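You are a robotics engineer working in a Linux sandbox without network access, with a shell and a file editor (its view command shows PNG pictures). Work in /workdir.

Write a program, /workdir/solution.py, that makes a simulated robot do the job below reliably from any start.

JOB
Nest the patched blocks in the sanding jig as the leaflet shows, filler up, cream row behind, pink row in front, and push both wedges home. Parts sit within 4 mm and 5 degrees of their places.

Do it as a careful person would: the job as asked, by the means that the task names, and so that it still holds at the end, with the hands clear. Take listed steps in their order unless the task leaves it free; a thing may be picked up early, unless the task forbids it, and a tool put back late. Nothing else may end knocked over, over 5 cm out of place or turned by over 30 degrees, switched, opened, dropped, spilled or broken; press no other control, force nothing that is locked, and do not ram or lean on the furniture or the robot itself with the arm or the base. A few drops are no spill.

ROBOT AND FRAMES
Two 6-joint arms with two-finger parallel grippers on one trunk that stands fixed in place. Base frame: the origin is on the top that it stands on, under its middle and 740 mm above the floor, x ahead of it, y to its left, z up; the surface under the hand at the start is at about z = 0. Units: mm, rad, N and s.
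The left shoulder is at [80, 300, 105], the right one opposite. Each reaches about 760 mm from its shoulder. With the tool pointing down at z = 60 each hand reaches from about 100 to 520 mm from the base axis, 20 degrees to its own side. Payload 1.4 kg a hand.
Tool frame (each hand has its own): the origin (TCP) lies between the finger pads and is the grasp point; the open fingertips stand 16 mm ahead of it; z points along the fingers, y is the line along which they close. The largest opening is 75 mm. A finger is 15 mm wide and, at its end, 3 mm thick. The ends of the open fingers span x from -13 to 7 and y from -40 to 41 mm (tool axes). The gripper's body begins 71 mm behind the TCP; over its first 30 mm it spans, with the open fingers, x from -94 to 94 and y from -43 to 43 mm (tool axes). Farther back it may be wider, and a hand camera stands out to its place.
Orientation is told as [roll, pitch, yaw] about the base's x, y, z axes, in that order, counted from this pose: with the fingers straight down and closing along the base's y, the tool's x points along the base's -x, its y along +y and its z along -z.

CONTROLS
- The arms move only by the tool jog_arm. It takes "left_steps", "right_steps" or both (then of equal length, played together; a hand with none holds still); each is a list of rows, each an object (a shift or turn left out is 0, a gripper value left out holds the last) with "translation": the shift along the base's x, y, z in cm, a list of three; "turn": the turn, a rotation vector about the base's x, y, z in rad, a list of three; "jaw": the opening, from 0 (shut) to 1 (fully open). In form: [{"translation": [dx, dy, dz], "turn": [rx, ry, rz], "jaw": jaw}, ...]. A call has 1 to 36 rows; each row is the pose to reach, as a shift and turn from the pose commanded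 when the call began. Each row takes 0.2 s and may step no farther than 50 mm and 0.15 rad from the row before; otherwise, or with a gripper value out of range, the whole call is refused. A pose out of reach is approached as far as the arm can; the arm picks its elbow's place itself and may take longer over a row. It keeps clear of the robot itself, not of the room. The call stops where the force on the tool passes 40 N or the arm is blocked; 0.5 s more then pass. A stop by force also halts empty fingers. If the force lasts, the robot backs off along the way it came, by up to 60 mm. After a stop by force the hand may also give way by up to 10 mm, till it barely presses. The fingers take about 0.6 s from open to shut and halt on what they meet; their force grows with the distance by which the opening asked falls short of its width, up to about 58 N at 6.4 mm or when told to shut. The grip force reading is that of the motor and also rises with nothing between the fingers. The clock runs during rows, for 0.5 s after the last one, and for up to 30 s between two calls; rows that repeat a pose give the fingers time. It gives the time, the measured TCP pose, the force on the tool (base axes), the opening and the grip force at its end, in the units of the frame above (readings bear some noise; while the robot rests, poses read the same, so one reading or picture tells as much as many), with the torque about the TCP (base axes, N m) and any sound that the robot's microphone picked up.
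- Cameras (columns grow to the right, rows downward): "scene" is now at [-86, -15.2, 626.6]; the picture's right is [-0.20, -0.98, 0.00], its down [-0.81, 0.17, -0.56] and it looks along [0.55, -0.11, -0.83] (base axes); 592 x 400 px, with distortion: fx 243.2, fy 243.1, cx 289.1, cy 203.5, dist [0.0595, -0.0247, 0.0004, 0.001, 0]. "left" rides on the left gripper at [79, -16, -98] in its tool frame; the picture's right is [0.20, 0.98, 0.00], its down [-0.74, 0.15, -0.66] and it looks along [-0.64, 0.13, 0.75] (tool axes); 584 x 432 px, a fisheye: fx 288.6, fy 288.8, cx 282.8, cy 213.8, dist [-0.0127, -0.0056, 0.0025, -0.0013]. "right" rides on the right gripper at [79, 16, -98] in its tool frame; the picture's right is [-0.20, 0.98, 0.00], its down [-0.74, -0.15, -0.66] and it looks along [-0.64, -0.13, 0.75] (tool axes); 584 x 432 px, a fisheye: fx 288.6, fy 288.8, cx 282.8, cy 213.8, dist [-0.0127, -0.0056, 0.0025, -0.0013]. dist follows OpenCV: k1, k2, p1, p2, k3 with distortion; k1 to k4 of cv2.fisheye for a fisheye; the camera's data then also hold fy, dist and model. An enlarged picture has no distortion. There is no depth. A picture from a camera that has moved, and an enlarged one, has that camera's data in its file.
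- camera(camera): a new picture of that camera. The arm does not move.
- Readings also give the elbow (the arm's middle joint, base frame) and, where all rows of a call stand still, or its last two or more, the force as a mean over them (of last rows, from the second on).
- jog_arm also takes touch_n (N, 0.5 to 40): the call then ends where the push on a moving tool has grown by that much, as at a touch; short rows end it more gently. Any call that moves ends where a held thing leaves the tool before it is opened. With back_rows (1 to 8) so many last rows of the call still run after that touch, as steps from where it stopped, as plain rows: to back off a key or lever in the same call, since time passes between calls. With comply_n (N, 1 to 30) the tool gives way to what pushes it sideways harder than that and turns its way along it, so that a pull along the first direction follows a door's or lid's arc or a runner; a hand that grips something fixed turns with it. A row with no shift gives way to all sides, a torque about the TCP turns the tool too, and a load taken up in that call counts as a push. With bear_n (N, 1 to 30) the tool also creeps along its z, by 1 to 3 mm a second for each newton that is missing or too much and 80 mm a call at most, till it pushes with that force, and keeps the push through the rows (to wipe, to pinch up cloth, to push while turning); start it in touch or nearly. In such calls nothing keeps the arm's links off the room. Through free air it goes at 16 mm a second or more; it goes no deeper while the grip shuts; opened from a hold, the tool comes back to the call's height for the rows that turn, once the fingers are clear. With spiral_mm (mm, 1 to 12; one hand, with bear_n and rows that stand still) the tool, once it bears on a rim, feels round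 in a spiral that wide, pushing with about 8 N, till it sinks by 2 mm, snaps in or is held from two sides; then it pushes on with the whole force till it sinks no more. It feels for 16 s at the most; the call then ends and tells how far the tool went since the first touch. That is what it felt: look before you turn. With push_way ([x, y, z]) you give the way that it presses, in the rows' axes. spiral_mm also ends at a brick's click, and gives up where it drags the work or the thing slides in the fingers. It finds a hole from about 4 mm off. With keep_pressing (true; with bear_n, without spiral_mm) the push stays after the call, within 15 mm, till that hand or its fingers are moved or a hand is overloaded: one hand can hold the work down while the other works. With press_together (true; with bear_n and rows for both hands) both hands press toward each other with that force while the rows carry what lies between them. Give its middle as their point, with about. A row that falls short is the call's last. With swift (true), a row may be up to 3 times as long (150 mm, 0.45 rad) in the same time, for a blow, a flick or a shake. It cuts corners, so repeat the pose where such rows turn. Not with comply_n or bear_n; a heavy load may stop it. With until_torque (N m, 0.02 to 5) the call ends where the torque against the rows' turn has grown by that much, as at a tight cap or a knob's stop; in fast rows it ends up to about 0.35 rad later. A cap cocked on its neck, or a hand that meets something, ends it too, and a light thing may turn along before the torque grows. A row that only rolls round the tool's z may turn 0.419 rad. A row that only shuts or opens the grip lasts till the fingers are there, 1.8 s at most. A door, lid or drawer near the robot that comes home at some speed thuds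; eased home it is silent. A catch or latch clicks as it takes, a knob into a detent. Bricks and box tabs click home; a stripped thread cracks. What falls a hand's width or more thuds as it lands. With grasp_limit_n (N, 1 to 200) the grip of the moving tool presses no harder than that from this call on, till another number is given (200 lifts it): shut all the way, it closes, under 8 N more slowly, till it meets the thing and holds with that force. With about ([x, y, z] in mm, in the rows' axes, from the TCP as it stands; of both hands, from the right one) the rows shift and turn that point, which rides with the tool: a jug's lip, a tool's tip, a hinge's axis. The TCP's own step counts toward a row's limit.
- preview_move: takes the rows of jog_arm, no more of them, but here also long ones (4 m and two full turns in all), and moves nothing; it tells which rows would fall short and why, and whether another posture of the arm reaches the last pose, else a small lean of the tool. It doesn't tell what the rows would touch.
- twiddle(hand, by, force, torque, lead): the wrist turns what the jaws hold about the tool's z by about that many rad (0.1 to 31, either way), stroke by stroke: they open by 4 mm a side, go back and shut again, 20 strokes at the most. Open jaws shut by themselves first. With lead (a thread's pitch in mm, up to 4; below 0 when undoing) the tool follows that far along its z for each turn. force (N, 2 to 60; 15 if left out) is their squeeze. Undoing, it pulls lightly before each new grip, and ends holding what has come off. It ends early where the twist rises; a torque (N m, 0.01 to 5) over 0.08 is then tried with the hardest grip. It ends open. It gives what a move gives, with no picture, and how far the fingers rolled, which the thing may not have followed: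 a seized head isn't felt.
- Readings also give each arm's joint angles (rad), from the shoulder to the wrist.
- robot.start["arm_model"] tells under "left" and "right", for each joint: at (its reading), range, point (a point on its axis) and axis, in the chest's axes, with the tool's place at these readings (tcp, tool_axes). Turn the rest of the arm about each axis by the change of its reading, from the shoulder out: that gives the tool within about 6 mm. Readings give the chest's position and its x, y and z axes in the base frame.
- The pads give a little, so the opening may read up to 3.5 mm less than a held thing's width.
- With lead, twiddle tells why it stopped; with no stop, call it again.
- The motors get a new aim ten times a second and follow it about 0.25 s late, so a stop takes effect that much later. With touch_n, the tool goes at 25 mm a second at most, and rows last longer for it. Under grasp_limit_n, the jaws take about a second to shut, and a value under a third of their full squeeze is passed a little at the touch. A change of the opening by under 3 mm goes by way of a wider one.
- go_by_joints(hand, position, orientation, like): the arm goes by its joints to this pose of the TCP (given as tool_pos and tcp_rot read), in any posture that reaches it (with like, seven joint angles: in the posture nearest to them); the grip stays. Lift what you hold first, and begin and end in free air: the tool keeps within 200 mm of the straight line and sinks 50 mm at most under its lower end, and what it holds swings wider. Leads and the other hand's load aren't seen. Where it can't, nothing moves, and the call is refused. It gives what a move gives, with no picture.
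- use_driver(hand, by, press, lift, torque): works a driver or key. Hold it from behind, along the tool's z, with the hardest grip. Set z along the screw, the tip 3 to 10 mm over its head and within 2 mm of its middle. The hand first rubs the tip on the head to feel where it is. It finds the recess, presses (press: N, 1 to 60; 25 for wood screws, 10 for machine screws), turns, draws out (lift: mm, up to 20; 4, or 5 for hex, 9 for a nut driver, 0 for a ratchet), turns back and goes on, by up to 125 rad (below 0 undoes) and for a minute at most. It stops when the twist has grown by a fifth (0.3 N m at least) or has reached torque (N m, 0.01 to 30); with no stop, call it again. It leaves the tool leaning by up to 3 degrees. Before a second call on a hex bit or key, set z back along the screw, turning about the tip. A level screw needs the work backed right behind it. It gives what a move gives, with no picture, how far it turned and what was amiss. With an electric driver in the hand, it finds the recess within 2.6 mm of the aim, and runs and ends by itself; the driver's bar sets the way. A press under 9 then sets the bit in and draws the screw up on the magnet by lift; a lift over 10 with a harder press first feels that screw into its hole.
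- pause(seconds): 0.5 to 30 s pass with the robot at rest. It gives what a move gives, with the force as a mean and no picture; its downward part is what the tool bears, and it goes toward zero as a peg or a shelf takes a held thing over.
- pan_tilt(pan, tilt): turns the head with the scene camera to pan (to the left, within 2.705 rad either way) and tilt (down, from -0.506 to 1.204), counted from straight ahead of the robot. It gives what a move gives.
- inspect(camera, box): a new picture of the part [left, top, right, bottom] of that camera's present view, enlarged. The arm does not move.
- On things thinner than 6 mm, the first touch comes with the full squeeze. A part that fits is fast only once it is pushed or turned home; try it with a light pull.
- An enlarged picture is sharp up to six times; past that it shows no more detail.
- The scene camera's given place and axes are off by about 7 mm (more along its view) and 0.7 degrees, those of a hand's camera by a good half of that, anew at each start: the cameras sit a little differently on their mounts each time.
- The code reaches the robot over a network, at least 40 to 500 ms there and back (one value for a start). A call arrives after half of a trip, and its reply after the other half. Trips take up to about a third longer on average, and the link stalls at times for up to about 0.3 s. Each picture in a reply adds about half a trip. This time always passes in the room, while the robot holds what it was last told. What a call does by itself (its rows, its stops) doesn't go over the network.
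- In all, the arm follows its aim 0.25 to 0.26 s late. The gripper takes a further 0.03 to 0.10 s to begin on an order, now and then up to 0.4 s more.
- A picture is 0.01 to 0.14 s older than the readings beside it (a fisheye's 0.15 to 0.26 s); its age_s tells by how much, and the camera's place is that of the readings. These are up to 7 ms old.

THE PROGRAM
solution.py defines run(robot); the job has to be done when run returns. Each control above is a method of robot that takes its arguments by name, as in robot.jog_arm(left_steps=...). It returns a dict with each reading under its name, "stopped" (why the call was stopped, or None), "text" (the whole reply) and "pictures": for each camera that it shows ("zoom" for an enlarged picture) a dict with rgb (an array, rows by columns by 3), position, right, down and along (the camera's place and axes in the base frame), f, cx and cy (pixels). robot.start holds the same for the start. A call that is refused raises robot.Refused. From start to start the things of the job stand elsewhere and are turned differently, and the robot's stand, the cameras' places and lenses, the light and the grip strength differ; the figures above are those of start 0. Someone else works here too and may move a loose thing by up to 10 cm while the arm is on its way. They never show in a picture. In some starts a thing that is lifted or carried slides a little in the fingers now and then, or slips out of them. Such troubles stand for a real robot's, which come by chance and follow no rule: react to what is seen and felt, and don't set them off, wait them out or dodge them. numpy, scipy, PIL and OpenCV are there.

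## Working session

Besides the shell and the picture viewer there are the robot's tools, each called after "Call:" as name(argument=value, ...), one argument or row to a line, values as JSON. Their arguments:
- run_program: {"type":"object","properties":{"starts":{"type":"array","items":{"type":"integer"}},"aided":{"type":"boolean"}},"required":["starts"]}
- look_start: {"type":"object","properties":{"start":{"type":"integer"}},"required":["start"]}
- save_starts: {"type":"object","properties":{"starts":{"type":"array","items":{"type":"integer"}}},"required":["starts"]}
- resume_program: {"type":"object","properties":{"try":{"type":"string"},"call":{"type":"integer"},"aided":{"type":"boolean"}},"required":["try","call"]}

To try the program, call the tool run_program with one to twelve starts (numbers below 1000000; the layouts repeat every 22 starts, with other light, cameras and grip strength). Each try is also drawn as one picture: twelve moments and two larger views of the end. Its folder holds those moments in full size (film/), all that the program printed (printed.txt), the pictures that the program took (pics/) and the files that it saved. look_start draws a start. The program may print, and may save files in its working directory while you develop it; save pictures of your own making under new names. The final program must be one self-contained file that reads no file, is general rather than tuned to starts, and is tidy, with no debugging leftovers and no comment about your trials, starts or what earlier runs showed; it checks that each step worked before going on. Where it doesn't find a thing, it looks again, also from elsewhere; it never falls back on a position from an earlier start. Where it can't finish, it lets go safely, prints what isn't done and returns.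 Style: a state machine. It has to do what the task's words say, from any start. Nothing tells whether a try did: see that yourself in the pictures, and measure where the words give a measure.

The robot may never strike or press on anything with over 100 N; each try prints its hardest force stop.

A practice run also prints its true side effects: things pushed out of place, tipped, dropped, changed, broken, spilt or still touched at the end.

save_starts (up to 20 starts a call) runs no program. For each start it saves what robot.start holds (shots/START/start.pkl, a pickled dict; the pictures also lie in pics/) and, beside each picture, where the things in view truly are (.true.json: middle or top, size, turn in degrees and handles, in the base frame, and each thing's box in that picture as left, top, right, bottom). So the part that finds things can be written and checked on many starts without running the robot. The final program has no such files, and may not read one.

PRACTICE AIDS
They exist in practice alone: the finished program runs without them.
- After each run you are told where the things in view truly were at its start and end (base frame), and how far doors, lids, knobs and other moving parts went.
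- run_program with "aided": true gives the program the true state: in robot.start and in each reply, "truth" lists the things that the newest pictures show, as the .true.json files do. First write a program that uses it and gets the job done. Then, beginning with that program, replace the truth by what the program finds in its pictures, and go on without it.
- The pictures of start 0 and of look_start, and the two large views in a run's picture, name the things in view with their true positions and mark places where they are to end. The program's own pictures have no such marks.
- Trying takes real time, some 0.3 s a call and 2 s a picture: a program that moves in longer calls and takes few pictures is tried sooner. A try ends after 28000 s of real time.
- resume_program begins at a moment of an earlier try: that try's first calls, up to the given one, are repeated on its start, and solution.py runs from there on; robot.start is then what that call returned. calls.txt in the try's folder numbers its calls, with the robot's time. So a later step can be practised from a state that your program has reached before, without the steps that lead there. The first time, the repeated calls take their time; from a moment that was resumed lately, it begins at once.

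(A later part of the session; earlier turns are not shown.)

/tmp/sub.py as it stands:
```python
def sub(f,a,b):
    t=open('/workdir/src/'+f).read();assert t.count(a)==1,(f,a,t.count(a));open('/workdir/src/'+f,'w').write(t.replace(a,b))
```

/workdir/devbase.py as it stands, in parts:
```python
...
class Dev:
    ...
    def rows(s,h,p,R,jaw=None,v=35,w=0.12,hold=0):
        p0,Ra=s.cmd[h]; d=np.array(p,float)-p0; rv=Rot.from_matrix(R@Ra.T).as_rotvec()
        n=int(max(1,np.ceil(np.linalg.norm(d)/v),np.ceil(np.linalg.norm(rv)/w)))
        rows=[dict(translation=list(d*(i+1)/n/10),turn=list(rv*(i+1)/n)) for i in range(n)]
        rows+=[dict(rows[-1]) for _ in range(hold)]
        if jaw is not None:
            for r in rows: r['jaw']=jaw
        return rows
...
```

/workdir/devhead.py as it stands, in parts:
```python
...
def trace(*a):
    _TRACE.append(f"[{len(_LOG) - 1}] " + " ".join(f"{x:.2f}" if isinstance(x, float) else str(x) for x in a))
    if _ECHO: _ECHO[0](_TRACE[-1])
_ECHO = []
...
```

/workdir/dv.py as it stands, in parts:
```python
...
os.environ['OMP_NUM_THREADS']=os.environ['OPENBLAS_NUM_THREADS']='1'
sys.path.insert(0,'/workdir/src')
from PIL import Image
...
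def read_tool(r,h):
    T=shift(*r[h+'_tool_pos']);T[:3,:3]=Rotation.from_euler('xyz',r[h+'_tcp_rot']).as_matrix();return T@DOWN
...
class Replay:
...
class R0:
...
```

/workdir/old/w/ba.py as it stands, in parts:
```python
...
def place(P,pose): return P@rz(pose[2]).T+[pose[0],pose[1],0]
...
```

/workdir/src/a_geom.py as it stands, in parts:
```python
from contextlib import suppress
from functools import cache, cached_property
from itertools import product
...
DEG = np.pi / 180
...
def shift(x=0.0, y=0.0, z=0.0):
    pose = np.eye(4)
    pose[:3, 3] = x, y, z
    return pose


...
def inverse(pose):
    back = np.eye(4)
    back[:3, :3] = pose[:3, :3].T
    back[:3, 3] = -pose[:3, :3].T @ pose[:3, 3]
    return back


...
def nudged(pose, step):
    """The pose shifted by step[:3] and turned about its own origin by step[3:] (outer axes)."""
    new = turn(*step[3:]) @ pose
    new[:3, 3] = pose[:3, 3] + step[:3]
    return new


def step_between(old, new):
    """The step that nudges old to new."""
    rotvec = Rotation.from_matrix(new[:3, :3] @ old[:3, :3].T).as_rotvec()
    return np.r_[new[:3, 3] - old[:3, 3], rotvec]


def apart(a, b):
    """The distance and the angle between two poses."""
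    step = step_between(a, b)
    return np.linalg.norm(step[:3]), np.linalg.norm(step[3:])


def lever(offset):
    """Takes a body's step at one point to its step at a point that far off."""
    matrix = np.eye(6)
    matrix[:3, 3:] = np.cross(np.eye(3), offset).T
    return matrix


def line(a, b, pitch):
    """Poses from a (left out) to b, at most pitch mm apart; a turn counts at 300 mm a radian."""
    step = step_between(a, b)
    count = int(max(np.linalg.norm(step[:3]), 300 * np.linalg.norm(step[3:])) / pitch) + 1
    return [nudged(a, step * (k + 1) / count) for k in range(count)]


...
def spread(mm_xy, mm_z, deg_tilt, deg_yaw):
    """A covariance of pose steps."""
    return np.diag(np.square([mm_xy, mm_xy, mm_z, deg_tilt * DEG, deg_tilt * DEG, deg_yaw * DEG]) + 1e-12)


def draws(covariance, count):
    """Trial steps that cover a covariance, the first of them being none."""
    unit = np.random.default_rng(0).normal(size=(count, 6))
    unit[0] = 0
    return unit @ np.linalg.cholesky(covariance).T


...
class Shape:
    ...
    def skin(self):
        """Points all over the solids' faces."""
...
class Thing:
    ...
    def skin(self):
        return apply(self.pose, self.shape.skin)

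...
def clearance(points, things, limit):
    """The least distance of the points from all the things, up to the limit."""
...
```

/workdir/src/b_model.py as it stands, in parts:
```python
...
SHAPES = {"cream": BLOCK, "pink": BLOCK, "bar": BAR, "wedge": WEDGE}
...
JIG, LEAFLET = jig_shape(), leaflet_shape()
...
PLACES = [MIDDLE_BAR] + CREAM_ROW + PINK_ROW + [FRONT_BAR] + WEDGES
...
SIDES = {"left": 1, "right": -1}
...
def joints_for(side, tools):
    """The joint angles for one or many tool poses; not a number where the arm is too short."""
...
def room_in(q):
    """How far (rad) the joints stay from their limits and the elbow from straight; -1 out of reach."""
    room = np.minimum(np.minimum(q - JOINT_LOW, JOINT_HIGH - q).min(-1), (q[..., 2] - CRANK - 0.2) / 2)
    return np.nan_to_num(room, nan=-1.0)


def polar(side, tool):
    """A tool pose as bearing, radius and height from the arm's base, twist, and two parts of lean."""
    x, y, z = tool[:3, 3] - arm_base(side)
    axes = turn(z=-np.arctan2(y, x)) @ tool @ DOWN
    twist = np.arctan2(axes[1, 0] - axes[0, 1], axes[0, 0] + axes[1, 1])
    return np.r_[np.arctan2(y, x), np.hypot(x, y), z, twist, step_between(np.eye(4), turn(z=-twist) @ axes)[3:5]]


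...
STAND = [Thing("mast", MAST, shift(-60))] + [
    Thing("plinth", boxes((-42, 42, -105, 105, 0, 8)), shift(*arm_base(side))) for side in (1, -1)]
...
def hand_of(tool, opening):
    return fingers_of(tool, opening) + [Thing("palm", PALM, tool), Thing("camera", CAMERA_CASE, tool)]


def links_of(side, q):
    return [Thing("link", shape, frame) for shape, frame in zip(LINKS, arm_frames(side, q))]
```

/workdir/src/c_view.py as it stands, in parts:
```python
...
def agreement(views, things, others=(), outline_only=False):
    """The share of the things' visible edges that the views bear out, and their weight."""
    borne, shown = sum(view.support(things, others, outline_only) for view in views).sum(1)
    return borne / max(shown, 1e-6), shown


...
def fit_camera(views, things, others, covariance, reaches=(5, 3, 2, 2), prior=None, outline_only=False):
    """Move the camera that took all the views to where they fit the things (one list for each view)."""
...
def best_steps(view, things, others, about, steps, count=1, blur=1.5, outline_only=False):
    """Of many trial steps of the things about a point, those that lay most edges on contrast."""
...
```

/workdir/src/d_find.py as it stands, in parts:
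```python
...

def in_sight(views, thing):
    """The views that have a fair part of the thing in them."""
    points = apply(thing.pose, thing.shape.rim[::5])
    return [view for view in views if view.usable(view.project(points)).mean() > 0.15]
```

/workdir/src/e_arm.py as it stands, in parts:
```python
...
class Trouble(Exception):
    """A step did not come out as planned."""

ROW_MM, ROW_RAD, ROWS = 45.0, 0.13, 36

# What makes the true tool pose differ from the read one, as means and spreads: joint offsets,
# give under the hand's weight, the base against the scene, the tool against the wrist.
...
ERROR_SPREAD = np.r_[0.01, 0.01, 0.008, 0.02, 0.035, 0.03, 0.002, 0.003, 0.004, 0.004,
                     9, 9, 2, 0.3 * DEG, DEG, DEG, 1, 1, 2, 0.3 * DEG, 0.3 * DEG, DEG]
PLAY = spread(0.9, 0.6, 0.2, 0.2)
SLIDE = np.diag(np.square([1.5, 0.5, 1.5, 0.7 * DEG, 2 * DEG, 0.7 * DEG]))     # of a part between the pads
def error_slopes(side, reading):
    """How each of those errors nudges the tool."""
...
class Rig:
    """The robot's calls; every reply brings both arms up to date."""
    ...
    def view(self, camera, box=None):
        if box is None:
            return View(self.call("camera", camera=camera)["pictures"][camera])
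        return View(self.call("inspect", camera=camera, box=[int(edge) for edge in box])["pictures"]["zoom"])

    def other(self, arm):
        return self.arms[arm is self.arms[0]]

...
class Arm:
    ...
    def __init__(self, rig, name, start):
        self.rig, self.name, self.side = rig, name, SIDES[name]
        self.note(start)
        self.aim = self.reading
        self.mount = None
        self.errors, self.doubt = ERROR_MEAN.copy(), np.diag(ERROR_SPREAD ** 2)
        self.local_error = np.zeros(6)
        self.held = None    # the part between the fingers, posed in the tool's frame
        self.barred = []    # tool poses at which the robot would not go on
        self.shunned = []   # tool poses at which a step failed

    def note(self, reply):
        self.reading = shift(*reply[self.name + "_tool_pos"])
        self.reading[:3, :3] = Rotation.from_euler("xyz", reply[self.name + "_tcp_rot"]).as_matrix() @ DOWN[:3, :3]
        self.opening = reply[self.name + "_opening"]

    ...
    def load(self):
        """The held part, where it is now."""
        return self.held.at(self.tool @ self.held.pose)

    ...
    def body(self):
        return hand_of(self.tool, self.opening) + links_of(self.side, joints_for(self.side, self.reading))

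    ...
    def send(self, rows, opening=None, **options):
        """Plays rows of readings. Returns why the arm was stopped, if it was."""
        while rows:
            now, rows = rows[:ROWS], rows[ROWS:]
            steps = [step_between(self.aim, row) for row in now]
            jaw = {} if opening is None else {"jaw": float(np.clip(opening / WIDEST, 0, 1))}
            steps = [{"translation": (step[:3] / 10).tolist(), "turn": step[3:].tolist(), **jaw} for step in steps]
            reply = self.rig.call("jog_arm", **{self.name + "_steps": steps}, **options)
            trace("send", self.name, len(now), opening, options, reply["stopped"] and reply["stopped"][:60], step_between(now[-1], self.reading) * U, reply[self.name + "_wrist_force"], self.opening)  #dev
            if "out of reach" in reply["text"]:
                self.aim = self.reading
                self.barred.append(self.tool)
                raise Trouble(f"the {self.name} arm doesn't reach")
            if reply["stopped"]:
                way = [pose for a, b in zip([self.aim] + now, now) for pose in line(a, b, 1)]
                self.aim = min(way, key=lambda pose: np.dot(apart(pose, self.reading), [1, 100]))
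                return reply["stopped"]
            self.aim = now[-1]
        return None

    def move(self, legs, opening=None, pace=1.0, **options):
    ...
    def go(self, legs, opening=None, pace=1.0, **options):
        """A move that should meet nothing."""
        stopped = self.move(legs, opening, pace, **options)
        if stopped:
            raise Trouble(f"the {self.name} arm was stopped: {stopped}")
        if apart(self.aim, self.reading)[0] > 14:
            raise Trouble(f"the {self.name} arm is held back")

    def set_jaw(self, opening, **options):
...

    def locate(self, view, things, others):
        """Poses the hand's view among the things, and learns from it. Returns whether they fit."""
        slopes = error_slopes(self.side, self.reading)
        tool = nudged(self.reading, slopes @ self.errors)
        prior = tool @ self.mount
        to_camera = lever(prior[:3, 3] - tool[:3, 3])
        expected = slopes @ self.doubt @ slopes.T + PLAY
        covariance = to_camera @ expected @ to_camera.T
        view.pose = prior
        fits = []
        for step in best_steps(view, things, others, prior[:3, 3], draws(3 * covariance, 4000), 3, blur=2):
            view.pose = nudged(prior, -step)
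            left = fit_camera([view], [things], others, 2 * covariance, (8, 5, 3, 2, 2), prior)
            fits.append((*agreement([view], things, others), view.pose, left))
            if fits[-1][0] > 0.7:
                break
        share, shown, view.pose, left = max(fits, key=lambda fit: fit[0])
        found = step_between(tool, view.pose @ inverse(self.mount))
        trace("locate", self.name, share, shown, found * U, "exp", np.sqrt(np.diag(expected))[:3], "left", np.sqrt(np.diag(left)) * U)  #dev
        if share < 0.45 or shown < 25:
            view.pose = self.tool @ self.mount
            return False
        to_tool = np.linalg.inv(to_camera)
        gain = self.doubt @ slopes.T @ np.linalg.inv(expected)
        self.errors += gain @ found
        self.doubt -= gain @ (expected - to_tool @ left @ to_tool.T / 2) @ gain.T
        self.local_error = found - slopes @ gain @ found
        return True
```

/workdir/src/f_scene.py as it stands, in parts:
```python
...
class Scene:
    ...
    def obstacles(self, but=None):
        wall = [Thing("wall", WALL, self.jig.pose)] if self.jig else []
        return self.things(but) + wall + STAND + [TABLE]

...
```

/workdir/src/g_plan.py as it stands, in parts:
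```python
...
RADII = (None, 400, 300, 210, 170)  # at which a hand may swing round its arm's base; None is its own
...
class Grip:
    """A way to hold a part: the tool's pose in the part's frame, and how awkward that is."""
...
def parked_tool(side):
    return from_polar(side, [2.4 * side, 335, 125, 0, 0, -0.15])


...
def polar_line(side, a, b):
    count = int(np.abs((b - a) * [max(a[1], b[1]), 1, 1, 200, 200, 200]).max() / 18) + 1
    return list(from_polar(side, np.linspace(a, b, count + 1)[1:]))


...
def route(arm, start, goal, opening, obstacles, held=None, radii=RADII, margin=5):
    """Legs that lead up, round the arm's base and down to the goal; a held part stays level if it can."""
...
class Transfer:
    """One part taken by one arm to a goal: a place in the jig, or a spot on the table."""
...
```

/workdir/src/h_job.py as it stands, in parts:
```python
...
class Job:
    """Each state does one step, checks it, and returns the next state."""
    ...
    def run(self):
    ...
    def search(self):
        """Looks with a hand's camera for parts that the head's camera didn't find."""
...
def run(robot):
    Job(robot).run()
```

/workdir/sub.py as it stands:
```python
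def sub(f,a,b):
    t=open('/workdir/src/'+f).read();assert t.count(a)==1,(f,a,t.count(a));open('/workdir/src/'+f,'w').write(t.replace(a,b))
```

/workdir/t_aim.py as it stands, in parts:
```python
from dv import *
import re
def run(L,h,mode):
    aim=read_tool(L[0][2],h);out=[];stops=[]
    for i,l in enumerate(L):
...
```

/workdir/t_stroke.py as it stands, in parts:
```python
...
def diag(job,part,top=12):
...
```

```bash
cd /workdir && cat > p1.py <<'E'
from sub import sub
sub('a_geom.py','from contextlib import suppress\n','import re\nfrom contextlib import suppress\n')
sub('e_arm.py','''                way = [pose for a, b in zip([self.aim] + now, now) for pose in line(a, b, 1)]
                self.aim = min(way, key=lambda pose: np.dot(apart(pose, self.reading), [1, 100]))
                return reply["stopped"]
            self.aim = now[-1]
        return None
''','''                self.aim = self.aim_after(reply["stopped"], [self.aim] + now)
                return reply["stopped"]
            self.aim = now[-1]
        return None

    def aim_after(self, stop, rows):
        """The commanded pose after a stop: on the line of the row if that is told and moves, else the reading."""
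        told = re.search(r"row (\\d+).*row's line", stop)
        if not told:
            return self.reading
        start, end = rows[int(told[1]) - 1], rows[int(told[1])]
        way = (end - start)[:3, 3]
        if way @ way < 1e-4:
            return self.reading
        return shift(*way * ((self.reading - end)[:3, 3] @ way) / (way @ way)) @ end
''')
sub('e_arm.py','''        if apart(self.aim, self.reading)[0] > 14:
            raise Trouble(f"the {self.name} arm is held back")
''','''        lag = step_between(self.aim, self.reading)
        if np.linalg.norm(lag[:3]) > 14:
            raise Trouble(f"the {self.name} arm is held back")
        if "touch_n" not in options:
            self.aim = nudged(self.aim, lag - np.clip(lag, -FREE_LAG, FREE_LAG))
''')
sub('e_arm.py','''ROW_MM, ROW_RAD, ROWS = 45.0, 0.13, 36
''','''ROW_MM, ROW_RAD, ROWS = 45.0, 0.13, 36
FREE_LAG = np.array([3, 3, 5, DEG, DEG, DEG])   # a free hand rests nearer than this to its commanded pose
''')
sub('e_arm.py','''PLAY = spread(''','''FIRST_DOUBT = np.diag(ERROR_SPREAD ** 2)
PLAY = spread(''')
sub('e_arm.py','ERROR_MEAN.copy(), np.diag(ERROR_SPREAD ** 2)','ERROR_MEAN, FIRST_DOUBT')
s=open('src/e_arm.py').read();a=s.index('    def locate(')
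s=s[:a]+'''    def locate(self, view, things, others):
        """Poses the hand's view among the things, and learns from it. Returns whether they fit.

        Where they don't, it doubts all that it has learnt and searches more widely.
        """
        slopes = error_slopes(self.side, self.reading)
        tool = nudged(self.reading, slopes @ self.errors)
        prior = tool @ self.mount
        to_camera = lever(prior[:3, 3] - tool[:3, 3])

        def fit(doubt):
            expected = slopes @ doubt @ slopes.T + PLAY
            return *find_camera(view, things, others, prior, to_camera @ expected @ to_camera.T), doubt, expected

        best = fit(self.doubt)
        if best[0] < 0.7 and best[1] > 120:
            wide = fit(FIRST_DOUBT)
            best = wide if wide[0] > max(0.8, best[0] + 0.2) else best
        share, shown, view.pose, left, doubt, expected = best
        found = step_between(tool, view.pose @ inverse(self.mount))
        trace("locate", self.name, share, shown, found * U, "exp", np.sqrt(np.diag(expected))[:3], "left", np.sqrt(np.diag(left)) * U)  #dev
        if share < 0.5 or shown < 25:
            view.pose = self.tool @ self.mount
            return False
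        to_tool = np.linalg.inv(to_camera)
        gain = doubt @ slopes.T @ np.linalg.inv(expected) * (share > 0.75)
        self.errors = self.errors + gain @ found
        self.doubt = doubt - gain @ (expected - to_tool @ left @ to_tool.T / 2) @ gain.T
        self.local_error = found - slopes @ gain @ found
        return True
'''
open('src/e_arm.py','w').write(s)
sub('d_find.py','''def in_sight(views, thing):''','''def find_camera(view, things, others, prior, covariance):
    """Searches, coarse to fine, where the view was taken. Returns its agreement, pose and that pose's covariance."""
    def moved(scale, trials, count, blur):
        steps = best_steps(view, things, others, view.pose[:3, 3], draws(scale * covariance, trials), count, blur)
        return [nudged(view.pose, -step) for step in steps]

    view.pose, fits = prior, []
    for view.pose in moved(2, 6000, 6, 4):
        for scale, blur in ((0.3, 3), (0.05, 2)):
            view.pose = moved(scale, 2000, 1, blur)[0]
        left = fit_camera([view], [things], others, 2 * covariance, (8, 5, 3, 2, 2), prior)
        fits.append((*agreement([view], things, others), view.pose, left))
        if fits[-1][0] > 0.85:
            break
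    return max(fits, key=lambda fit: fit[0])


def in_sight(views, thing):''')
E
python3 p1.py && cat >> t_locb.py <<'E'
E
sed -i 's/^V=dict(old.*/V=dict(c2f=v_c2f,new=lambda *a:find_camera(*a))/' t_locb.py && (python3 t_locb.py 0 & python3 t_locb.py 1; wait) 2>&1 | tail -14
python3 - <<'E'
import glob,re,numpy as np
A=[]
for R in ('016_start1','016_start13','015_start0','015_start7'):
    for m in re.findall(r'send \w+ \d+ \S+ \{\} None \[([^\]]+)\]',open('/workdir/runs/'+R+'/trace.txt').read()): A.append([float(x) for x in m.split()])
print(np.percentile(A,[0,1,5,50,95,99,100],axis=0).round(1))
E
```

```text
c2f bad 0 of 72 time 0.47
new bad 0 of 72 time 0.41
[0.95 0.95 0.95 0.95 0.95 0.95 0.95 0.95]
c2f bad 0 of 72 time 0.49
new bad 0 of 72 time 0.43
[0.35 0.93 0.93 0.94 0.95 0.95 0.95 0.95]
[[-3.  -3.2 -3.  -1.1 -0.7 -0.6]
 [-2.1 -1.9 -2.4 -0.5 -0.4 -0.5]
 [-1.6 -1.3 -1.8 -0.4 -0.3 -0.3]
 [-0.3  0.1  0.1  0.   0.   0. ]
 [ 1.   1.4  1.8  0.3  0.4  0.4]
 [ 1.5  1.9  2.4  0.5  0.5  0.5]
 [ 3.4  2.9  3.2  0.6  0.6  0.6]]
```

```bash
cd /workdir && grep -n "held thing left\|TROUBLE" runs/016_start5/trace.txt | head -12 | cut -c1-200; grep -n -B14 -A16 "held thing left" runs/016_start5/trace.txt | cut -c1-200 | head -60
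```

```text
121:[86] TROUBLE the middle bar doesn't go in
200:[138] TROUBLE the middle bar doesn't go in
407:[252] TROUBLE the cream block is not where it was
680:[374] send right 8 None {} stopped in row 8 (right hand): the held thing left the tool; [ 0.54 -3.   -3.95  0.63  1.22  0.08] [0.0, -1.0, 0.7] 0.30
681:[374] TROUBLE the right arm was stopped: stopped in row 8 (right hand): the held thing left the tool; the commanded pose is now the measured one
685:[375] TROUBLE the right arm has no free way
688:[375] TROUBLE the right arm has no free way
691:[375] TROUBLE the right arm has no free way
694:[375] TROUBLE the right arm has no free way
697:[375] TROUBLE the right arm has no free way
700:[375] TROUBLE the right arm has no free way
703:[375] TROUBLE the right arm has no free way
666-[368] track cream [-19.94  76.17 -90.25] [-0.03  0.08 -0.11] 1.00 74.20
667-[368] track cream [-17.8  -78.61  90.09] [ 0.01 -0.2  -0.41] 0.97 57.90
668-[368] track cream [-19.6  -28.8  -89.45] [2.29 0.21 3.55] 0.99 96.00
669-[368] track cream [-19.04  21.63  91.2 ] [ 0.56 -4.53  1.39] 1.00 65.20
670-[368] STATE choose
671-[368] PLAN pink block 6 from the left approach right pink [-219.81 -421.74  -75.31] [ -74.   -124.65  -90.  ] 51.80 [ -0.9  335.99  38.5   -0.41   0.     0.  ] [  0.1  356.76  56.5   -1.67   0.   
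672-[368] STATE approach
673-[369] send right 16 51.80 {} None [-0.12 -1.93  0.2   0.81  1.14 -0.58] [0.4, -0.9, 0.8] 52.30
674-[370] locate right 0.99 324.32 [ 0.65  0.36 -0.15 -0.05  0.09 -0.07] exp [0.95 0.94 0.64] left [0.45 0.39 0.31 0.12 0.09 0.07]
675-[370] track pink [-219.89 -421.63  -75.52] [-0.08  0.11 -0.2 ] 1.00 104.79
676-[370] STATE grasp
677-[371] send right 5 51.80 {} None [ 0.37 -1.61  0.63  0.54  1.08 -0.34] [0.0, 0.2, 0.7] 52.30
678-[372] send right 5 None {'touch_n': 12.0} None [-0.02 -1.47  1.22  0.65  1.1  -0.34] [-0.2, -0.1, 0.3] 52.30
679-[373] send right 3 0 {'grasp_limit_n': 40.0} None [-0.52 -2.07  0.02  0.63  1.21 -0.15] [-1.3, 2.3, 0.1] 35.40
680:[374] send right 8 None {} stopped in row 8 (right hand): the held thing left the tool; [ 0.54 -3.   -3.95  0.63  1.22  0.08] [0.0, -1.0, 0.7] 0.30
681:[374] TROUBLE the right arm was stopped: stopped in row 8 (right hand): the held thing left the tool; the commanded pose is now the measured one
682-[374] STATE recover
683-[375] send right 7 None {} None [ 0.86 -2.57 -1.41  0.41  1.04  0.21] [-1.3, 1.9, -1.0] 0.30
684-[375] STATE survey
685-[375] TROUBLE the right arm has no free way
686-[375] STATE recover
687-[375] STATE survey
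688-[375] TROUBLE the right arm has no free way
689-[375] STATE recover
690-[375] STATE survey
691-[375] TROUBLE the right arm has no free way
692-[375] STATE recover
693-[375] STATE survey
694-[375] TROUBLE the right arm has no free way
695-[375] STATE recover
696-[375] STATE survey
697-[375] TROUBLE the right arm has no free way
```

```bash
cd /workdir && sed -i "s#sys.path.insert(0,'/workdir/src')#sys.path.insert(0,os.environ.get('SRC','/workdir/src'))#" dv.py && cat > t_state.py <<'E'
"""t_state.py RUN call : replays up to the call (SRC= for old sources) and pickles the state"""
from dv import *
devhead._ECHO.clear()
def dump(job,name):
    sc=job.scene;th=lambda t:t and (t.kind,t.pose.copy())
    d=dict(jig=sc.jig.pose,leaflet=sc.leaflet and sc.leaflet.pose,parts=[th(p) for p in sc.parts],camera_error=sc.camera_error,
      arms=[{k:(th(v) if k=='held' else v) for k,v in vars(a).items() if k!='rig'} for a in job.rig.arms],
      move=job.move and dict(arm=job.move.arm.name,part=th(job.move.part),place=job.move.place and job.move.place.name,goal=getattr(job.move,'goal',None),grip=getattr(job.move,'grip',None) and vars(job.move.grip)))
    pickle.dump(d,open(f'st/{name}.pkl','wb'))
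def restore(name):
    d=pickle.load(open(f'st/{name}.pkl','rb'));job=Job(R0);sc=job.scene;mk=lambda t:t and Thing(t[0],SHAPES[t[0]],t[1])
    sc.jig=Thing('jig',JIG,d['jig']);sc.leaflet=Thing('leaflet',LEAFLET,d['leaflet']);sc.parts=[mk(p) for p in d['parts']];sc.camera_error=d['camera_error']
    for a,s in zip(job.rig.arms,d['arms']): vars(a).update(s);a.held=mk(s['held'])
    m=d['move']
    if m and m['grip']:
        g=Grip.__new__(Grip);vars(g).update(m['grip']);job.move=Transfer(job.rig.arms[m['arm']=='right'],mk(m['part']),g,m['goal'],next((p for p in PLACES if p.name==m['place']),None))
    return job
if __name__=='__main__':
    os.makedirs('st',exist_ok=True)
    calls=[int(k) for k in sys.argv[2].split(',')];job=Job(Replay('runs/'+sys.argv[1],max(calls)))
    old=Rig.call
    def call(self,control,**k):
        n=len(devhead._LOG)-1
        if n in calls: dump(job,f'{sys.argv[1]}_{n}')
        return old(self,control,**k)
    Rig.call=call
    import io,contextlib
    try:
        with contextlib.redirect_stdout(io.StringIO()): job.run()
    except End: pass
    print(glob.glob(f'st/{sys.argv[1]}*'))
E
grep -n "TROUBLE\|PLAN" runs/016_start9/trace.txt | cut -c1-170 | head -30;  grep -n "TROUBLE" runs/016_start11/trace.txt | cut -c1-170 | head; grep -n "TROUBLE\|PLAN" runs/016_start16/trace.txt | cut -c1-190
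```

```text
43:[30] PLAN middle bar approach left bar [-328.35 -203.13   91.81] [-47.5  -0.   90. ] 36 [ -1.34 449.86  24.78  -0.2    0.    -0.17] [ -0.54 448.75  42.78  -1.02   0.  
61:[42] TROUBLE the left arm was stopped: stopped in row 7 (left hand): the held thing left the tool; the commanded pose is now the measured one
87:[55] PLAN middle bar approach left bar [-309.49 -201.88   91.59] [-47.5  -0.   90. ] 36 [ -1.3  453.27  24.78  -0.24   0.    -0.17] [ -0.54 448.75  42.78  -1.02   0.  
166:[111] PLAN cream block 1 from the left approach left cream [-324.    195.69  -86.45] [-18.   124.65  90.  ] 40.80 [ -0.4  115.31  39.26  -1.1    0.     0.35] [ -0.26 
174:[115] TROUBLE the left arm doesn't reach
259:[156] PLAN middle bar approach left bar [-246.26  -17.36   95.47] [-47.5  -0.   90. ] 36 [ -0.94 311.94  24.78  -0.53   0.    -0.17] [ -0.54 448.75  42.78  -1.02   0.
335:[211] TROUBLE the middle bar doesn't go in
338:[212] PLAN None carry left bar [-246.52  -17.18   95.35] [-315.   35.   60.] 36 [ -0.94 311.64  24.78  -0.53   0.    -0.17] [ -1.04 232.01  24.78  -1.05   0.    -0.17
353:[219] PLAN middle bar approach left bar [-312.6    34.29   60.24] [-47.5  -0.   90. ] 36 [ -1.02 232.87  25.05  -1.06  -0.    -0.35] [ -0.54 447.73  43.05  -1.02   0.
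427:[272] TROUBLE the middle bar doesn't go in
430:[273] PLAN None carry left bar [-312.65   34.45   60.26] [-315.   35.   60.] 36 [ -1.02 232.7   25.05  -1.06  -0.    -0.35] [ -1.03 231.05  25.05  -1.06   0.    -0.35
445:[280] PLAN middle bar approach left bar [-313.93   32.86   60.68] [-47.5  -0.   90. ] 36 [ -1.03 232.92  24.99  -1.05   0.    -0.44] [ -0.54 447.25  42.99  -1.02   0.
519:[333] TROUBLE the middle bar doesn't go in
522:[334] TROUBLE there is no spot to set the part down
524:[334] TROUBLE there is no spot to set the part down
526:[334] TROUBLE there is no spot to set the part down
528:[334] TROUBLE there is no spot to set the part down
530:[334] TROUBLE there is no spot to set the part down
532:[334] TROUBLE there is no spot to set the part down
534:[334] TROUBLE there is no spot to set the part down
536:[334] TROUBLE there is no spot to set the part down
538:[334] TROUBLE there is no spot to set the part down
184:[138] TROUBLE the middle bar doesn't go in
305:[225] TROUBLE the middle bar doesn't go in
400:[290] TROUBLE the middle bar doesn't go in
531:[385] TROUBLE the middle bar doesn't go in
609:[436] TROUBLE the middle bar doesn't go in
688:[488] TROUBLE the middle bar doesn't go in
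726:[509] TROUBLE the bar has slid too far in the fingers
729:[510] TROUBLE there is no spot to set the part down
731:[510] TROUBLE there is no spot to set the part down
733:[510] TROUBLE there is no spot to set the part down
44:[30] PLAN None approach left cream [-256.58  261.05  -80.62] [-385.  245. -120.] 51.80 [  0.25 483.62  31.98   0.7   -0.    -0.26] [  0.5  416.99  31.98  -0.25   0.    -0.26]
71:[46] PLAN None slide left pink [-248.62  403.56  116.41] [  0.32 647.22  29.1    1.61  -0.7   -0.  ] [  0.35 543.26  29.1    1.58  -0.7   -0.  ] [-281.89  319.65 -178.74]
101:[61] PLAN None approach left pink [-140.52  247.08   95.64] [-315.  245.   30.] 51.80 [  0.04 539.19  31.81   0.83   0.    -0.52] [  0.36 439.94  31.81  -0.62  -0.    -0.52]
126:[75] PLAN None slide left cream [-60.96 290.68 105.69] [ -0.03 657.74  29.1    1.61  -0.7   -0.  ] [ -0.01 594.51  29.1    1.59  -0.7   -0.  ] [-112.45  270.08   73.14]
157:[90] PLAN None slide left cream [-113.37  257.98  107.08] [ -0.01 593.75  30.29   1.61  -0.52  -0.  ] [  0.04 541.26  30.29   1.56  -0.52  -0.  ] [-165.55  240.68  110.94]
187:[105] PLAN None slide left wedge [ 52.6  235.46 -63.79] [ -0.2  656.42  33.1    1.6   -0.7   -0.  ] [ -0.36 651.14  33.1    1.76  -0.7   -0.  ] [ 78.93 138.89 -33.28]
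218:[121] PLAN None slide left wedge [ 69.1  188.46 -36.51] [ -0.33 683.31  32.34   1.66  -0.79  -0.  ] [ -0.18 669.45  32.34   1.5   -0.79  -0.  ] [ -0.9  251.15 -16.46]
250:[138] PLAN None approach left cream [-166.93  241.96  107.79] [ -70. -280.  -90.] 51.80 [  0.08 521.57  31.76  -2.13  -0.     0.35] [ -1.06 447.27  31.76   1.84   0.     0.35]
277:[154] PLAN None slide left wedge [  5.86 263.85 -33.8 ] [ -0.07 677.35  32.34   1.54  -0.79  -0.  ] [ -0.12 621.74  32.34   1.59  -0.79  -0.  ] [  1.71 210.03  10.3 ]
307:[169] PLAN None slide left wedge [ -3.25 208.18  -4.18] [ -0.21 662.16  32.34   1.62  -0.79   0.  ] [ -0.15 658.63  32.34   1.57  -0.79   0.  ] [-16.21 211.45  19.04]
338:[185] PLAN None slide left wedge [-10.61 211.1    8.18] [ -0.09 614.6   30.29   1.52  -0.52  -0.  ] [ -0.1  607.32  30.29   1.53  -0.52  -0.  ] [ -9.9  207.44  12.78]
368:[200] PLAN None slide left wedge [ -9.24 206.19  13.16] [ -0.16 625.04  34.1    1.58  -0.7   -0.  ] [ -0.02 597.52  34.1    1.43  -0.7   -0.  ] [-81.45 251.03  13.16]
399:[215] PLAN None slide left wedge [-68.6  245.27  15.83] [ -0.09 643.04  29.1    1.62  -0.7   -0.  ] [  0.03 565.78  29.1    1.5   -0.7   -0.  ] [-161.01  228.16   35.87]
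429:[230] PLAN None approach left pink [-315.99  243.92   30.51] [-315. -245.  -30.] 51.80 [  0.35 441.57  31.78  -0.61   0.    -0.17] [ -1.22 201.52  31.78  -0.1   -0.    -0.17]
454:[244] PLAN None approach left pink [-303.69  319.52  117.91] [-315.  350.   60.] 51.80 [  0.38 514.09  31.81   0.89   0.    -0.52] [  0.43 535.84  31.81  -0.18   0.    -0.52]
479:[258] PLAN None approach left wedge [-171.37  245.05   17.07] [-140.  280.   60.] 37.70 [  0.11 527.09  26.49  -0.6   -0.    -0.61] [  0.11 568.1   26.49   0.15   0.    -0.61]
504:[272] PLAN None slide left cream [-131.51  440.85 -104.21] [  0.2  725.76  36.49   1.59  -1.05   0.  ] [  0.22 681.58  36.49   1.58  -1.05  -0.  ] [-162.25  420.36 -134.35]
535:[288] PLAN None slide left cream [-156.77  409.85 -104.4 ] [  0.22 685.26  38.48   1.58  -0.87  -0.  ] [  0.25 592.55  38.48   1.55  -0.87  -0.  ] [-225.91  357.11 -149.05]
565:[303] PLAN None approach left cream [-220.01  344.54 -103.03] [  35. -455.  120.] 51.80 [  0.27 568.6   30.49   0.29  -0.    -0.79] [ -1.29 604.22  30.49  -0.55  -0.    -0.79]
590:[317] PLAN None approach left wedge [-143.    274.78   60.43] [-245.  315.   60.] 37.70 [  0.1  562.89  26.81   0.16   0.    -0.52] [  0.3  540.84  26.81  -0.04   0.    -0.52]
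615:[331] PLAN middle bar approach left bar [-386.39    9.7    85.5 ] [-47.5   0.  -90. ] 36 [  0.18 205.61  24.63   0.52  -0.     0.17] [ -0.45 481.25  42.63  -1.91  -0.     0.17]
653:[356] PLAN cream block 1 from the left approach left cream [-138.91 -272.64  -74.63] [-18.   124.65  90.  ] 51.80 [ -1.08 376.77  38.5    2.13  -0.     0.61] [ -0.27 558.29  56.5   -2.09
688:[373] PLAN None approach left cream [-373.68  299.47 -120.28] [-420.  175.  -30.] 51.80 [  0.51 473.46  31.78  -0.26  -0.    -0.17] [  0.53 343.77  31.78   1.3    0.    -0.17]
714:[388] PLAN cream block 2 from the left approach left cream [-419.19  172.09  -29.52] [-18.    75.35 -90.  ] 51.80 [  0.51 340.01  38.88  -1.82   0.     0.52] [ -0.35 534.28  56.88  -2.01
750:[403] PLAN cream block 6 from the left approach right cream [  35.94 -456.5   119.33] [ -18.   -124.65  -90.  ] 51.80 [  0.07 168.    39.28  -1.93   0.    -0.17] [  0.65 456.74  57.28   
790:[423] PLAN cream block 5 from the left approach right cream [  77.4  -357.84    5.85] [-18.   -75.35  90.  ] 51.80 [  0.19 268.47  39.49  -0.88  -0.    -0.44] [  0.67 506.32  57.49   0.1
833:[441] PLAN cream block 4 from the left approach right cream [ -69.95 -279.36  -90.45] [-18.   -26.05 -90.  ] 51.80 [  0.76 297.5   38.99   0.01  -0.    -0.61] [  0.68 553.67  56.99   0.1
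841:[445] TROUBLE the fingers don't get down beside the cream block
867:[457] PLAN cream block 4 from the left approach right cream [ -69.95 -279.34  -90.42] [-18.   -26.05 -90.  ] 51.80 [  0.76 297.51  38.99   0.01  -0.    -0.61] [  0.68 553.67  56.99   0.1
923:[479] PLAN None slide right cream [-238.11 -434.04   88.82] [  1.54 230.27  43.     0.08  -0.    -0.  ] [  1.26 260.26  43.     0.36  -0.    -0.  ] [-201.87 -374.15   88.82]
954:[495] PLAN None approach right cream [-201.3  -382.19   88.57] [-140. -280.   60.] 51.80 [  1.35 234.04  31.45  -0.6    0.    -0.09] [  1.   306.58  31.45  -0.74   0.    -0.09]
963:[500] TROUBLE the fingers don't get down beside the cream block
990:[513] PLAN None approach left cream [-201.3  -382.18   88.56] [-175. -280.   60.] 51.80 [ -1.43 372.72  31.    -0.96  -0.     0.  ] [ -1.14 348.22  31.    -1.75  -0.    -0.  ]
1016:[528] PLAN cream block 3 from the left approach left cream [-175.29 -280.06   59.65] [-18.    24.85  90.  ] 51.80 [ -1.16 346.92  38.88  -1.73  -0.     0.52] [ -0.44 516.05  56.88  -1.9
1076:[549] PLAN pink block 6 from the left approach right pink [ -97.3  -385.08  -23.58] [ -74.   -124.65  -90.  ] 51.80 [  0.87 195.42  39.48   1.06  -0.    -0.26] [  0.78 452.23  57.48   0
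1133:[574] PLAN pink block 5 from the left approach right pink [   4.41 -270.26   98.78] [-74.   -75.35  90.  ] 51.80 [  0.53 319.19  39.55   0.4    0.    -0.35] [  0.78 504.07  57.55   0.  
1141:[578] TROUBLE the fingers don't get down beside the pink block
1167:[590] PLAN pink block 5 from the left approach left pink [-234.   -319.4   -86.13] [-74.   -75.35  90.  ] 51.80 [ -1.33 310.9   39.48  -0.97   0.    -0.26] [ -0.6  435.69  57.48   1.38 
1217:[607] PLAN pink block 1 from the left approach left pink [-315.97  348.9    60.1 ] [-74.   124.65  90.  ] 51.80 [  0.43 534.47  39.31  -0.17  -0.    -0.52] [ -0.22 509.65  57.31   1.   
1266:[625] PLAN pink block 2 from the left approach left pink [   4.41 -270.25   98.78] [-74.    75.35 -90.  ] 51.80 [ -1.   515.7   39.26   1.93   0.     0.35] [ -0.3  485.12  57.26  -2.06 
1279:[633] TROUBLE the left arm was stopped: stopped in row 15 (left hand): the held thing left the tool; the commanded pose is now the measured one
1304:[644] PLAN pink block 2 from the left approach left pink [-177.76 -231.77   58.91] [-74.    75.35 -90.  ] 51.80 [ -1.   333.04  39.13   1.23  -0.     0.17] [ -0.3  486.11  57.13  -2.07 
1350:[660] PLAN pink block 3 from the left approach left pink [-315.5  -246.12  -30.07] [-74.    26.05  90.  ] 40.80 [ -1.22 196.1   39.55  -0.1    0.    -0.35] [ -0.4  462.79  57.55   1.18 
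1357:[663] TROUBLE the left arm doesn't reach
1383:[675] PLAN pink block 3 from the left approach left pink [-315.5  -246.12  -30.07] [-74.    26.05  90.  ] 40.80 [ -1.22 196.11  39.55  -0.1    0.    -0.35] [ -0.4  462.79  57.55   1.18 
1390:[678] TROUBLE the left arm doesn't reach
1416:[690] PLAN pink block 3 from the left approach left pink [-315.49 -246.13  -30.06] [-74.    26.05  90.  ] 40.80 [ -1.22 196.11  39.55  -0.1    0.    -0.35] [ -0.4  462.79  57.55   1.18 
1423:[693] TROUBLE the left arm doesn't reach
1449:[705] PLAN None approach left pink [-315.5  -246.12  -30.07] [-245. -280.  -90.] 51.80 [ -1.22 203.59  31.    -0.09   0.     0.  ] [ -1.22 282.66  31.    -1.14  -0.    -0.  ]
1475:[720] PLAN pink block 3 from the left approach left pink [-245.24 -279.88  -90.32] [-74.    26.05  90.  ] 51.80 [ -1.22 281.33  39.13   1.99  -0.     0.17] [ -0.39 464.69  57.13  -1.97 
1530:[736] TROUBLE no part in sight can be brought to be the pink block 4 from the left
1555:[747] TROUBLE no part in sight can be brought to be the pink block 4 from the left
1578:[756] TROUBLE no part in sight can be brought to be the pink block 4 from the left
1601:[765] TROUBLE no part in sight can be brought to be the pink block 4 from the left
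1624:[774] TROUBLE no part in sight can be brought to be the pink block 4 from the left
1647:[783] TROUBLE no part in sight can be brought to be the pink block 4 from the left
1670:[792] TROUBLE no part in sight can be brought to be the pink block 4 from the left
1693:[801] TROUBLE no part in sight can be brought to be the pink block 4 from the left
1716:[810] TROUBLE no part in sight can be brought to be the pink block 4 from the left
1739:[819] TROUBLE no part in sight can be brought to be the pink block 4 from the left
```

```bash
cd /workdir && export SRC=/workdir/old/src_016; (python3 t_state.py 016_start5 374 & (python3 t_state.py 016_start9 114,333; python3 t_state.py 016_start11 509); wait; python3 t_state.py 016_start16 30,75,330,444,499,577,662,736) 2>&1 | tail
```

```text
Still running in the background as job /tmp/bash_jobs.1000/3a38fe378a18 (pid 6238).
```

```bash
cd /workdir && cat > t_drop.py <<'E'
from dv import *
for R in sorted(glob.glob('runs/0*')):
    if not os.path.exists(R+'/log.pkl'): continue
    L=pickle.load(open(R+'/log.pkl','rb'));g=None
    for i,l in enumerate(L):
        if l[1].get('grasp_limit_n'): g=i
        s=l[2].get('stopped')
        if s and 'held thing' in s:
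            h='left' if 'left_steps' in l[1] else 'right'
            print(R,i,h,s[:20],'of',len(l[1][h+'_steps']),'grasp call',g,'t %.1f'%(l[2]['t']-L[g][2]['t']),'from',L[g][2][h+'_tool_pos'],'at',l[2][h+'_tool_pos'],'w',L[g][2][h+'_opening'])
E
python3 t_drop.py
```

```text
Traceback (most recent call last):
  File "/workdir/t_drop.py", line 6, in <module>
    if l[1].get('grasp_limit_n'): g=i
       ^^^^^^^^
AttributeError: 'NoneType' object has no attribute 'get'
```

```bash
cd /workdir && sed -i "s/    for i,l in enumerate(L):/    for i,l in enumerate(L):\n        if not isinstance(l[1],dict): continue/" t_drop.py && python3 t_drop.py; cat /tmp/bash_jobs.1000/3a38fe378a18/stdout
```

```text
runs/015_start2 125 left stopped in row 22 (l of 26 grasp call 122 t 7.9 from [367.7, -84.2, 41.0] at [391.0, 170.4, 96.9] w 34.9
runs/015_start2 175 left stopped in row 8 (le of 8 grasp call 174 t 2.2 from [251.1, -136.0, 44.3] at [251.1, -134.9, 85.1] w 35.3
runs/016_start16 633 left stopped in row 15 (l of 36 grasp call 630 t 6.7 from [341.2, -127.8, 39.7] at [224.5, 52.8, 111.8] w 35.1
runs/016_start3 469 right stopped in row 8 (ri of 8 grasp call 468 t 2.6 from [529.1, -201.5, 31.1] at [528.6, -202.5, 73.5] w 37.4
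runs/016_start5 374 right stopped in row 8 (ri of 8 grasp call 373 t 2.3 from [270.9, -550.9, 36.4] at [272.0, -552.3, 76.4] w 35.4
runs/016_start9 42 left stopped in row 7 (le of 17 grasp call 39 t 5.2 from [141.3, -148.8, 34.8] at [223.0, -119.8, 88.7] w 19.2
['st/016_start9_333.pkl', 'st/016_start9_114.pkl']
['st/016_start5_374.pkl']
['st/016_start11_509.pkl']
['st/016_start16_75.pkl', 'st/016_start16_736.pkl', 'st/016_start16_30.pkl', 'st/016_start16_444.pkl', 'st/016_start16_662.pkl', 'st/016_start16_577.pkl', 'st/016_start16_499.pkl', 'st/016_start16_330.pkl']
```

```bash
cd /workdir && cat > t_a.py <<'E'
from t_state import *
job=restore('016_start5_374');arm=job.rig.arms[1];sc=job.scene
arm.note(pickle.load(open('runs/016_start5/log.pkl','rb'))[375][2]);arm.held=None
obs=sc.obstacles()+job.rig.other(arm).body()
a=polar(-1,arm.tool);b=polar(-1,parked_tool(-1));print(a,b)
print('start',why(arm,[arm.tool],arm.opening,obs));print('goal',why(arm,[parked_tool(-1)],arm.opening,obs))
for h in (125,170,225):
    p=a.copy();p[2]=h;q=b.copy();q[2]=h
    print(h,why(arm,polar_line(-1,a,p),0.3,obs),why(arm,polar_line(-1,p,q),0.3,obs))
print(route(arm,arm.tool,parked_tool(-1),0.3,obs,None,RADII,4) is not None)
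print(polar(1,job.rig.arms[0].tool),apart(job.rig.arms[0].tool,parked_tool(1)))
E
python3 t_a.py
```

```text
[ -0.91 341.19 116.56  -0.41  -0.03   0.03] [ -2.4  335.   125.     0.     0.    -0.15]
start ['room 0.03', 'self 20.0']
goal ['room 0.21', 'self 20.0']
125 ['room -0.00', 'self 20.0'] ['room 0.01', 'self 20.0']
170 ['room -0.21', 'self 20.0'] ['room -0.20', 'self 20.0']
225 ['room -1.00'] ['room -1.00']
False
[  2.4  334.53 125.38  -0.    -0.    -0.15] (np.float64(1.0776633612790683), np.float64(0.005950387330541832))
```

```bash
cd /workdir && cat > t_a.py <<'E'
from dv import *
import re
for R in sorted(glob.glob('runs/0*')):
    if not os.path.exists(R+'/log.pkl'): continue
    L=pickle.load(open(R+'/log.pkl','rb'))
    for i,l in enumerate(L):
        if len(l)<3 or not isinstance(l[2],dict) or l[0]!='jog_arm': continue
        m=re.search(r'(\w+) hand out of reach.*',l[2].get('text',''))
        if m:
            h=m[1];s=SIDES[h];t=read_tool(l[2],h);q=joints_for(s,t)
            hand=hand_of(t,l[2][h+'_opening']);links=links_of(s,q)
            print(R[5:],i,h,m[0][55:130],polar(s,t),'room %.2f'%room_in(q))
            print('      mast',[round(clearance(x.skin(),STAND[:1],60)) for x in hand+links[1:]],'plinth',[round(clearance(x.skin(),STAND[1:],60)) for x in hand],'self',[[round(clearance(x.skin(),[k],60)) for x in hand] for k in links[:2]])
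E
python3 t_a.py
```

```text
013_start15 82 left n: row 1 (row 1: the arm would meet the robot's body; short by 3.0 mm and 0 [ -1.39 222.13  57.4   -0.71   0.01   0.04] room 0.47
      mast [60, 22, 1, 60, 60, 28, 26] plinth [60, 60, 60, 60] self [[60, 60, 60, 60], [60, 60, 60, 60]]
013_start15 100 left n: row 1 (row 1: the arm would meet the robot's body; short by 3.0 mm and 0 [ -1.4  223.8   57.3   -0.7    0.     0.03] room 0.47
      mast [60, 22, 3, 60, 60, 29, 27] plinth [60, 60, 60, 60] self [[60, 60, 60, 60], [60, 60, 60, 60]]
013_start15 118 left n: row 1 (row 1: the arm would meet the robot's body; short by 3.0 mm and 0 [ -1.39 222.23  56.8   -0.71   0.     0.04] room 0.47
      mast [60, 22, 2, 60, 60, 29, 27] plinth [60, 60, 60, 60] self [[60, 60, 60, 60], [60, 60, 60, 60]]
013_start15 136 left n: row 2 (row 2: the arm would meet the robot's body; short by 8.0 mm and 0 [ -1.4  223.27  57.1   -0.7    0.     0.04] room 0.47
      mast [60, 21, 2, 60, 60, 28, 26] plinth [60, 60, 60, 60] self [[60, 60, 60, 60], [60, 60, 60, 60]]
013_start15 154 left n: row 1 (row 1: the arm would meet the robot's body; short by 3.0 mm and 0 [ -1.4  222.56  57.5   -0.7    0.     0.04] room 0.47
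      mast [60, 22, 2, 60, 60, 28, 27] plinth [60, 60, 60, 60] self [[60, 60, 60, 60], [60, 60, 60, 60]]
013_start15 172 left n: row 2 (row 2: the arm would meet the robot's body; short by 8.0 mm and 0 [ -1.39 223.45  57.    -0.71   0.     0.04] room 0.47
      mast [60, 23, 3, 60, 60, 29, 27] plinth [60, 60, 60, 60] self [[60, 60, 60, 60], [60, 60, 60, 60]]
013_start15 190 left n: row 2 (row 2: the arm would meet the robot's body; short by 9.0 mm and 0 [ -1.39 221.81  57.    -0.71   0.     0.04] room 0.47
      mast [60, 22, 2, 60, 60, 28, 27] plinth [60, 60, 60, 60] self [[60, 60, 60, 60], [60, 60, 60, 60]]
013_start15 208 left n: row 2 (row 2: the arm would meet the robot's body; short by 9.0 mm and 0 [ -1.4  223.49  57.3   -0.7    0.     0.04] room 0.47
      mast [60, 22, 3, 60, 60, 29, 27] plinth [60, 60, 60, 60] self [[60, 60, 60, 60], [60, 60, 60, 60]]
015_start10 307 right an: row 2 (row 2: the arm would meet the robot's body; short by 10.0 mm and [  1.52 295.51  66.6    0.1    0.03  -0.14] room 0.56
      mast [28, 60, 22, 34, 60, 32, 33] plinth [60, 60, 60, 60] self [[60, 60, 60, 60], [60, 60, 60, 60]]
015_start10 322 right an: row 3 (row 3: the arm would meet the robot's body; short by 6.0 mm and  [  1.5  265.71  55.3    0.12   0.03  -0.15] room 0.63
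      mast [30, 60, 24, 36, 60, 34, 34] plinth [60, 60, 60, 60] self [[60, 60, 60, 60], [60, 60, 60, 60]]
015_start10 337 right an: row 2 (row 2: the arm would meet the robot's body; short by 10.0 mm and [  1.53 332.02  65.9    0.09   0.04   0.03] room 0.32
      mast [27, 60, 23, 33, 51, 24, 32] plinth [60, 60, 60, 60] self [[60, 60, 60, 60], [60, 60, 60, 60]]
016_start15 244 left n: row 2 (row 2: the arm is stretched; short by 4.0 mm and 0.017 rad) [  0.14 724.2   71.8    1.68  -0.96   0.09] room -1.00
      mast [60, 60, 60, 60, 60, 60, 60] plinth [60, 60, 60, 60] self [[60, 60, 60, 60], [60, 60, 60, 60]]
016_start16 663 left n: row 3 (row 3: the arm would meet the robot's body; short by 3.0 mm and 0 [ -1.19 189.26  59.    -0.15  -0.04  -0.31] room 0.64
      mast [60, 60, 60, 60, 60, 60, 60] plinth [57, 60, 60, 60] self [[60, 60, 60, 9], [60, 60, 60, 8]]
016_start16 678 left n: row 3 (row 3: the arm would meet the robot's body; short by 7.0 mm and 0 [ -1.2  189.02  61.2   -0.12  -0.03  -0.31] room 0.65
      mast [60, 60, 60, 60, 60, 60, 60] plinth [57, 60, 60, 60] self [[60, 60, 60, 9], [60, 60, 60, 9]]
016_start16 693 left n: row 3 (row 3: the arm would meet the robot's body; short by 4.0 mm and 0 [ -1.2  189.2   60.5   -0.12  -0.04  -0.31] room 0.65
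      mast [60, 60, 60, 60, 60, 60, 60] plinth [57, 60, 60, 60] self [[60, 60, 60, 9], [60, 60, 60, 9]]
016_start9 115 left n: row 2 (row 2: the arm would meet the robot's body; short by 6.0 mm and 0 [-0.53 97.52 49.6  -0.96 -0.    0.28] room 0.32
      mast [60, 60, 60, 60, 60, 60, 60] plinth [60, 25, 60, 60] self [[41, 19, 20, -2], [31, 8, 15, -11]]
```

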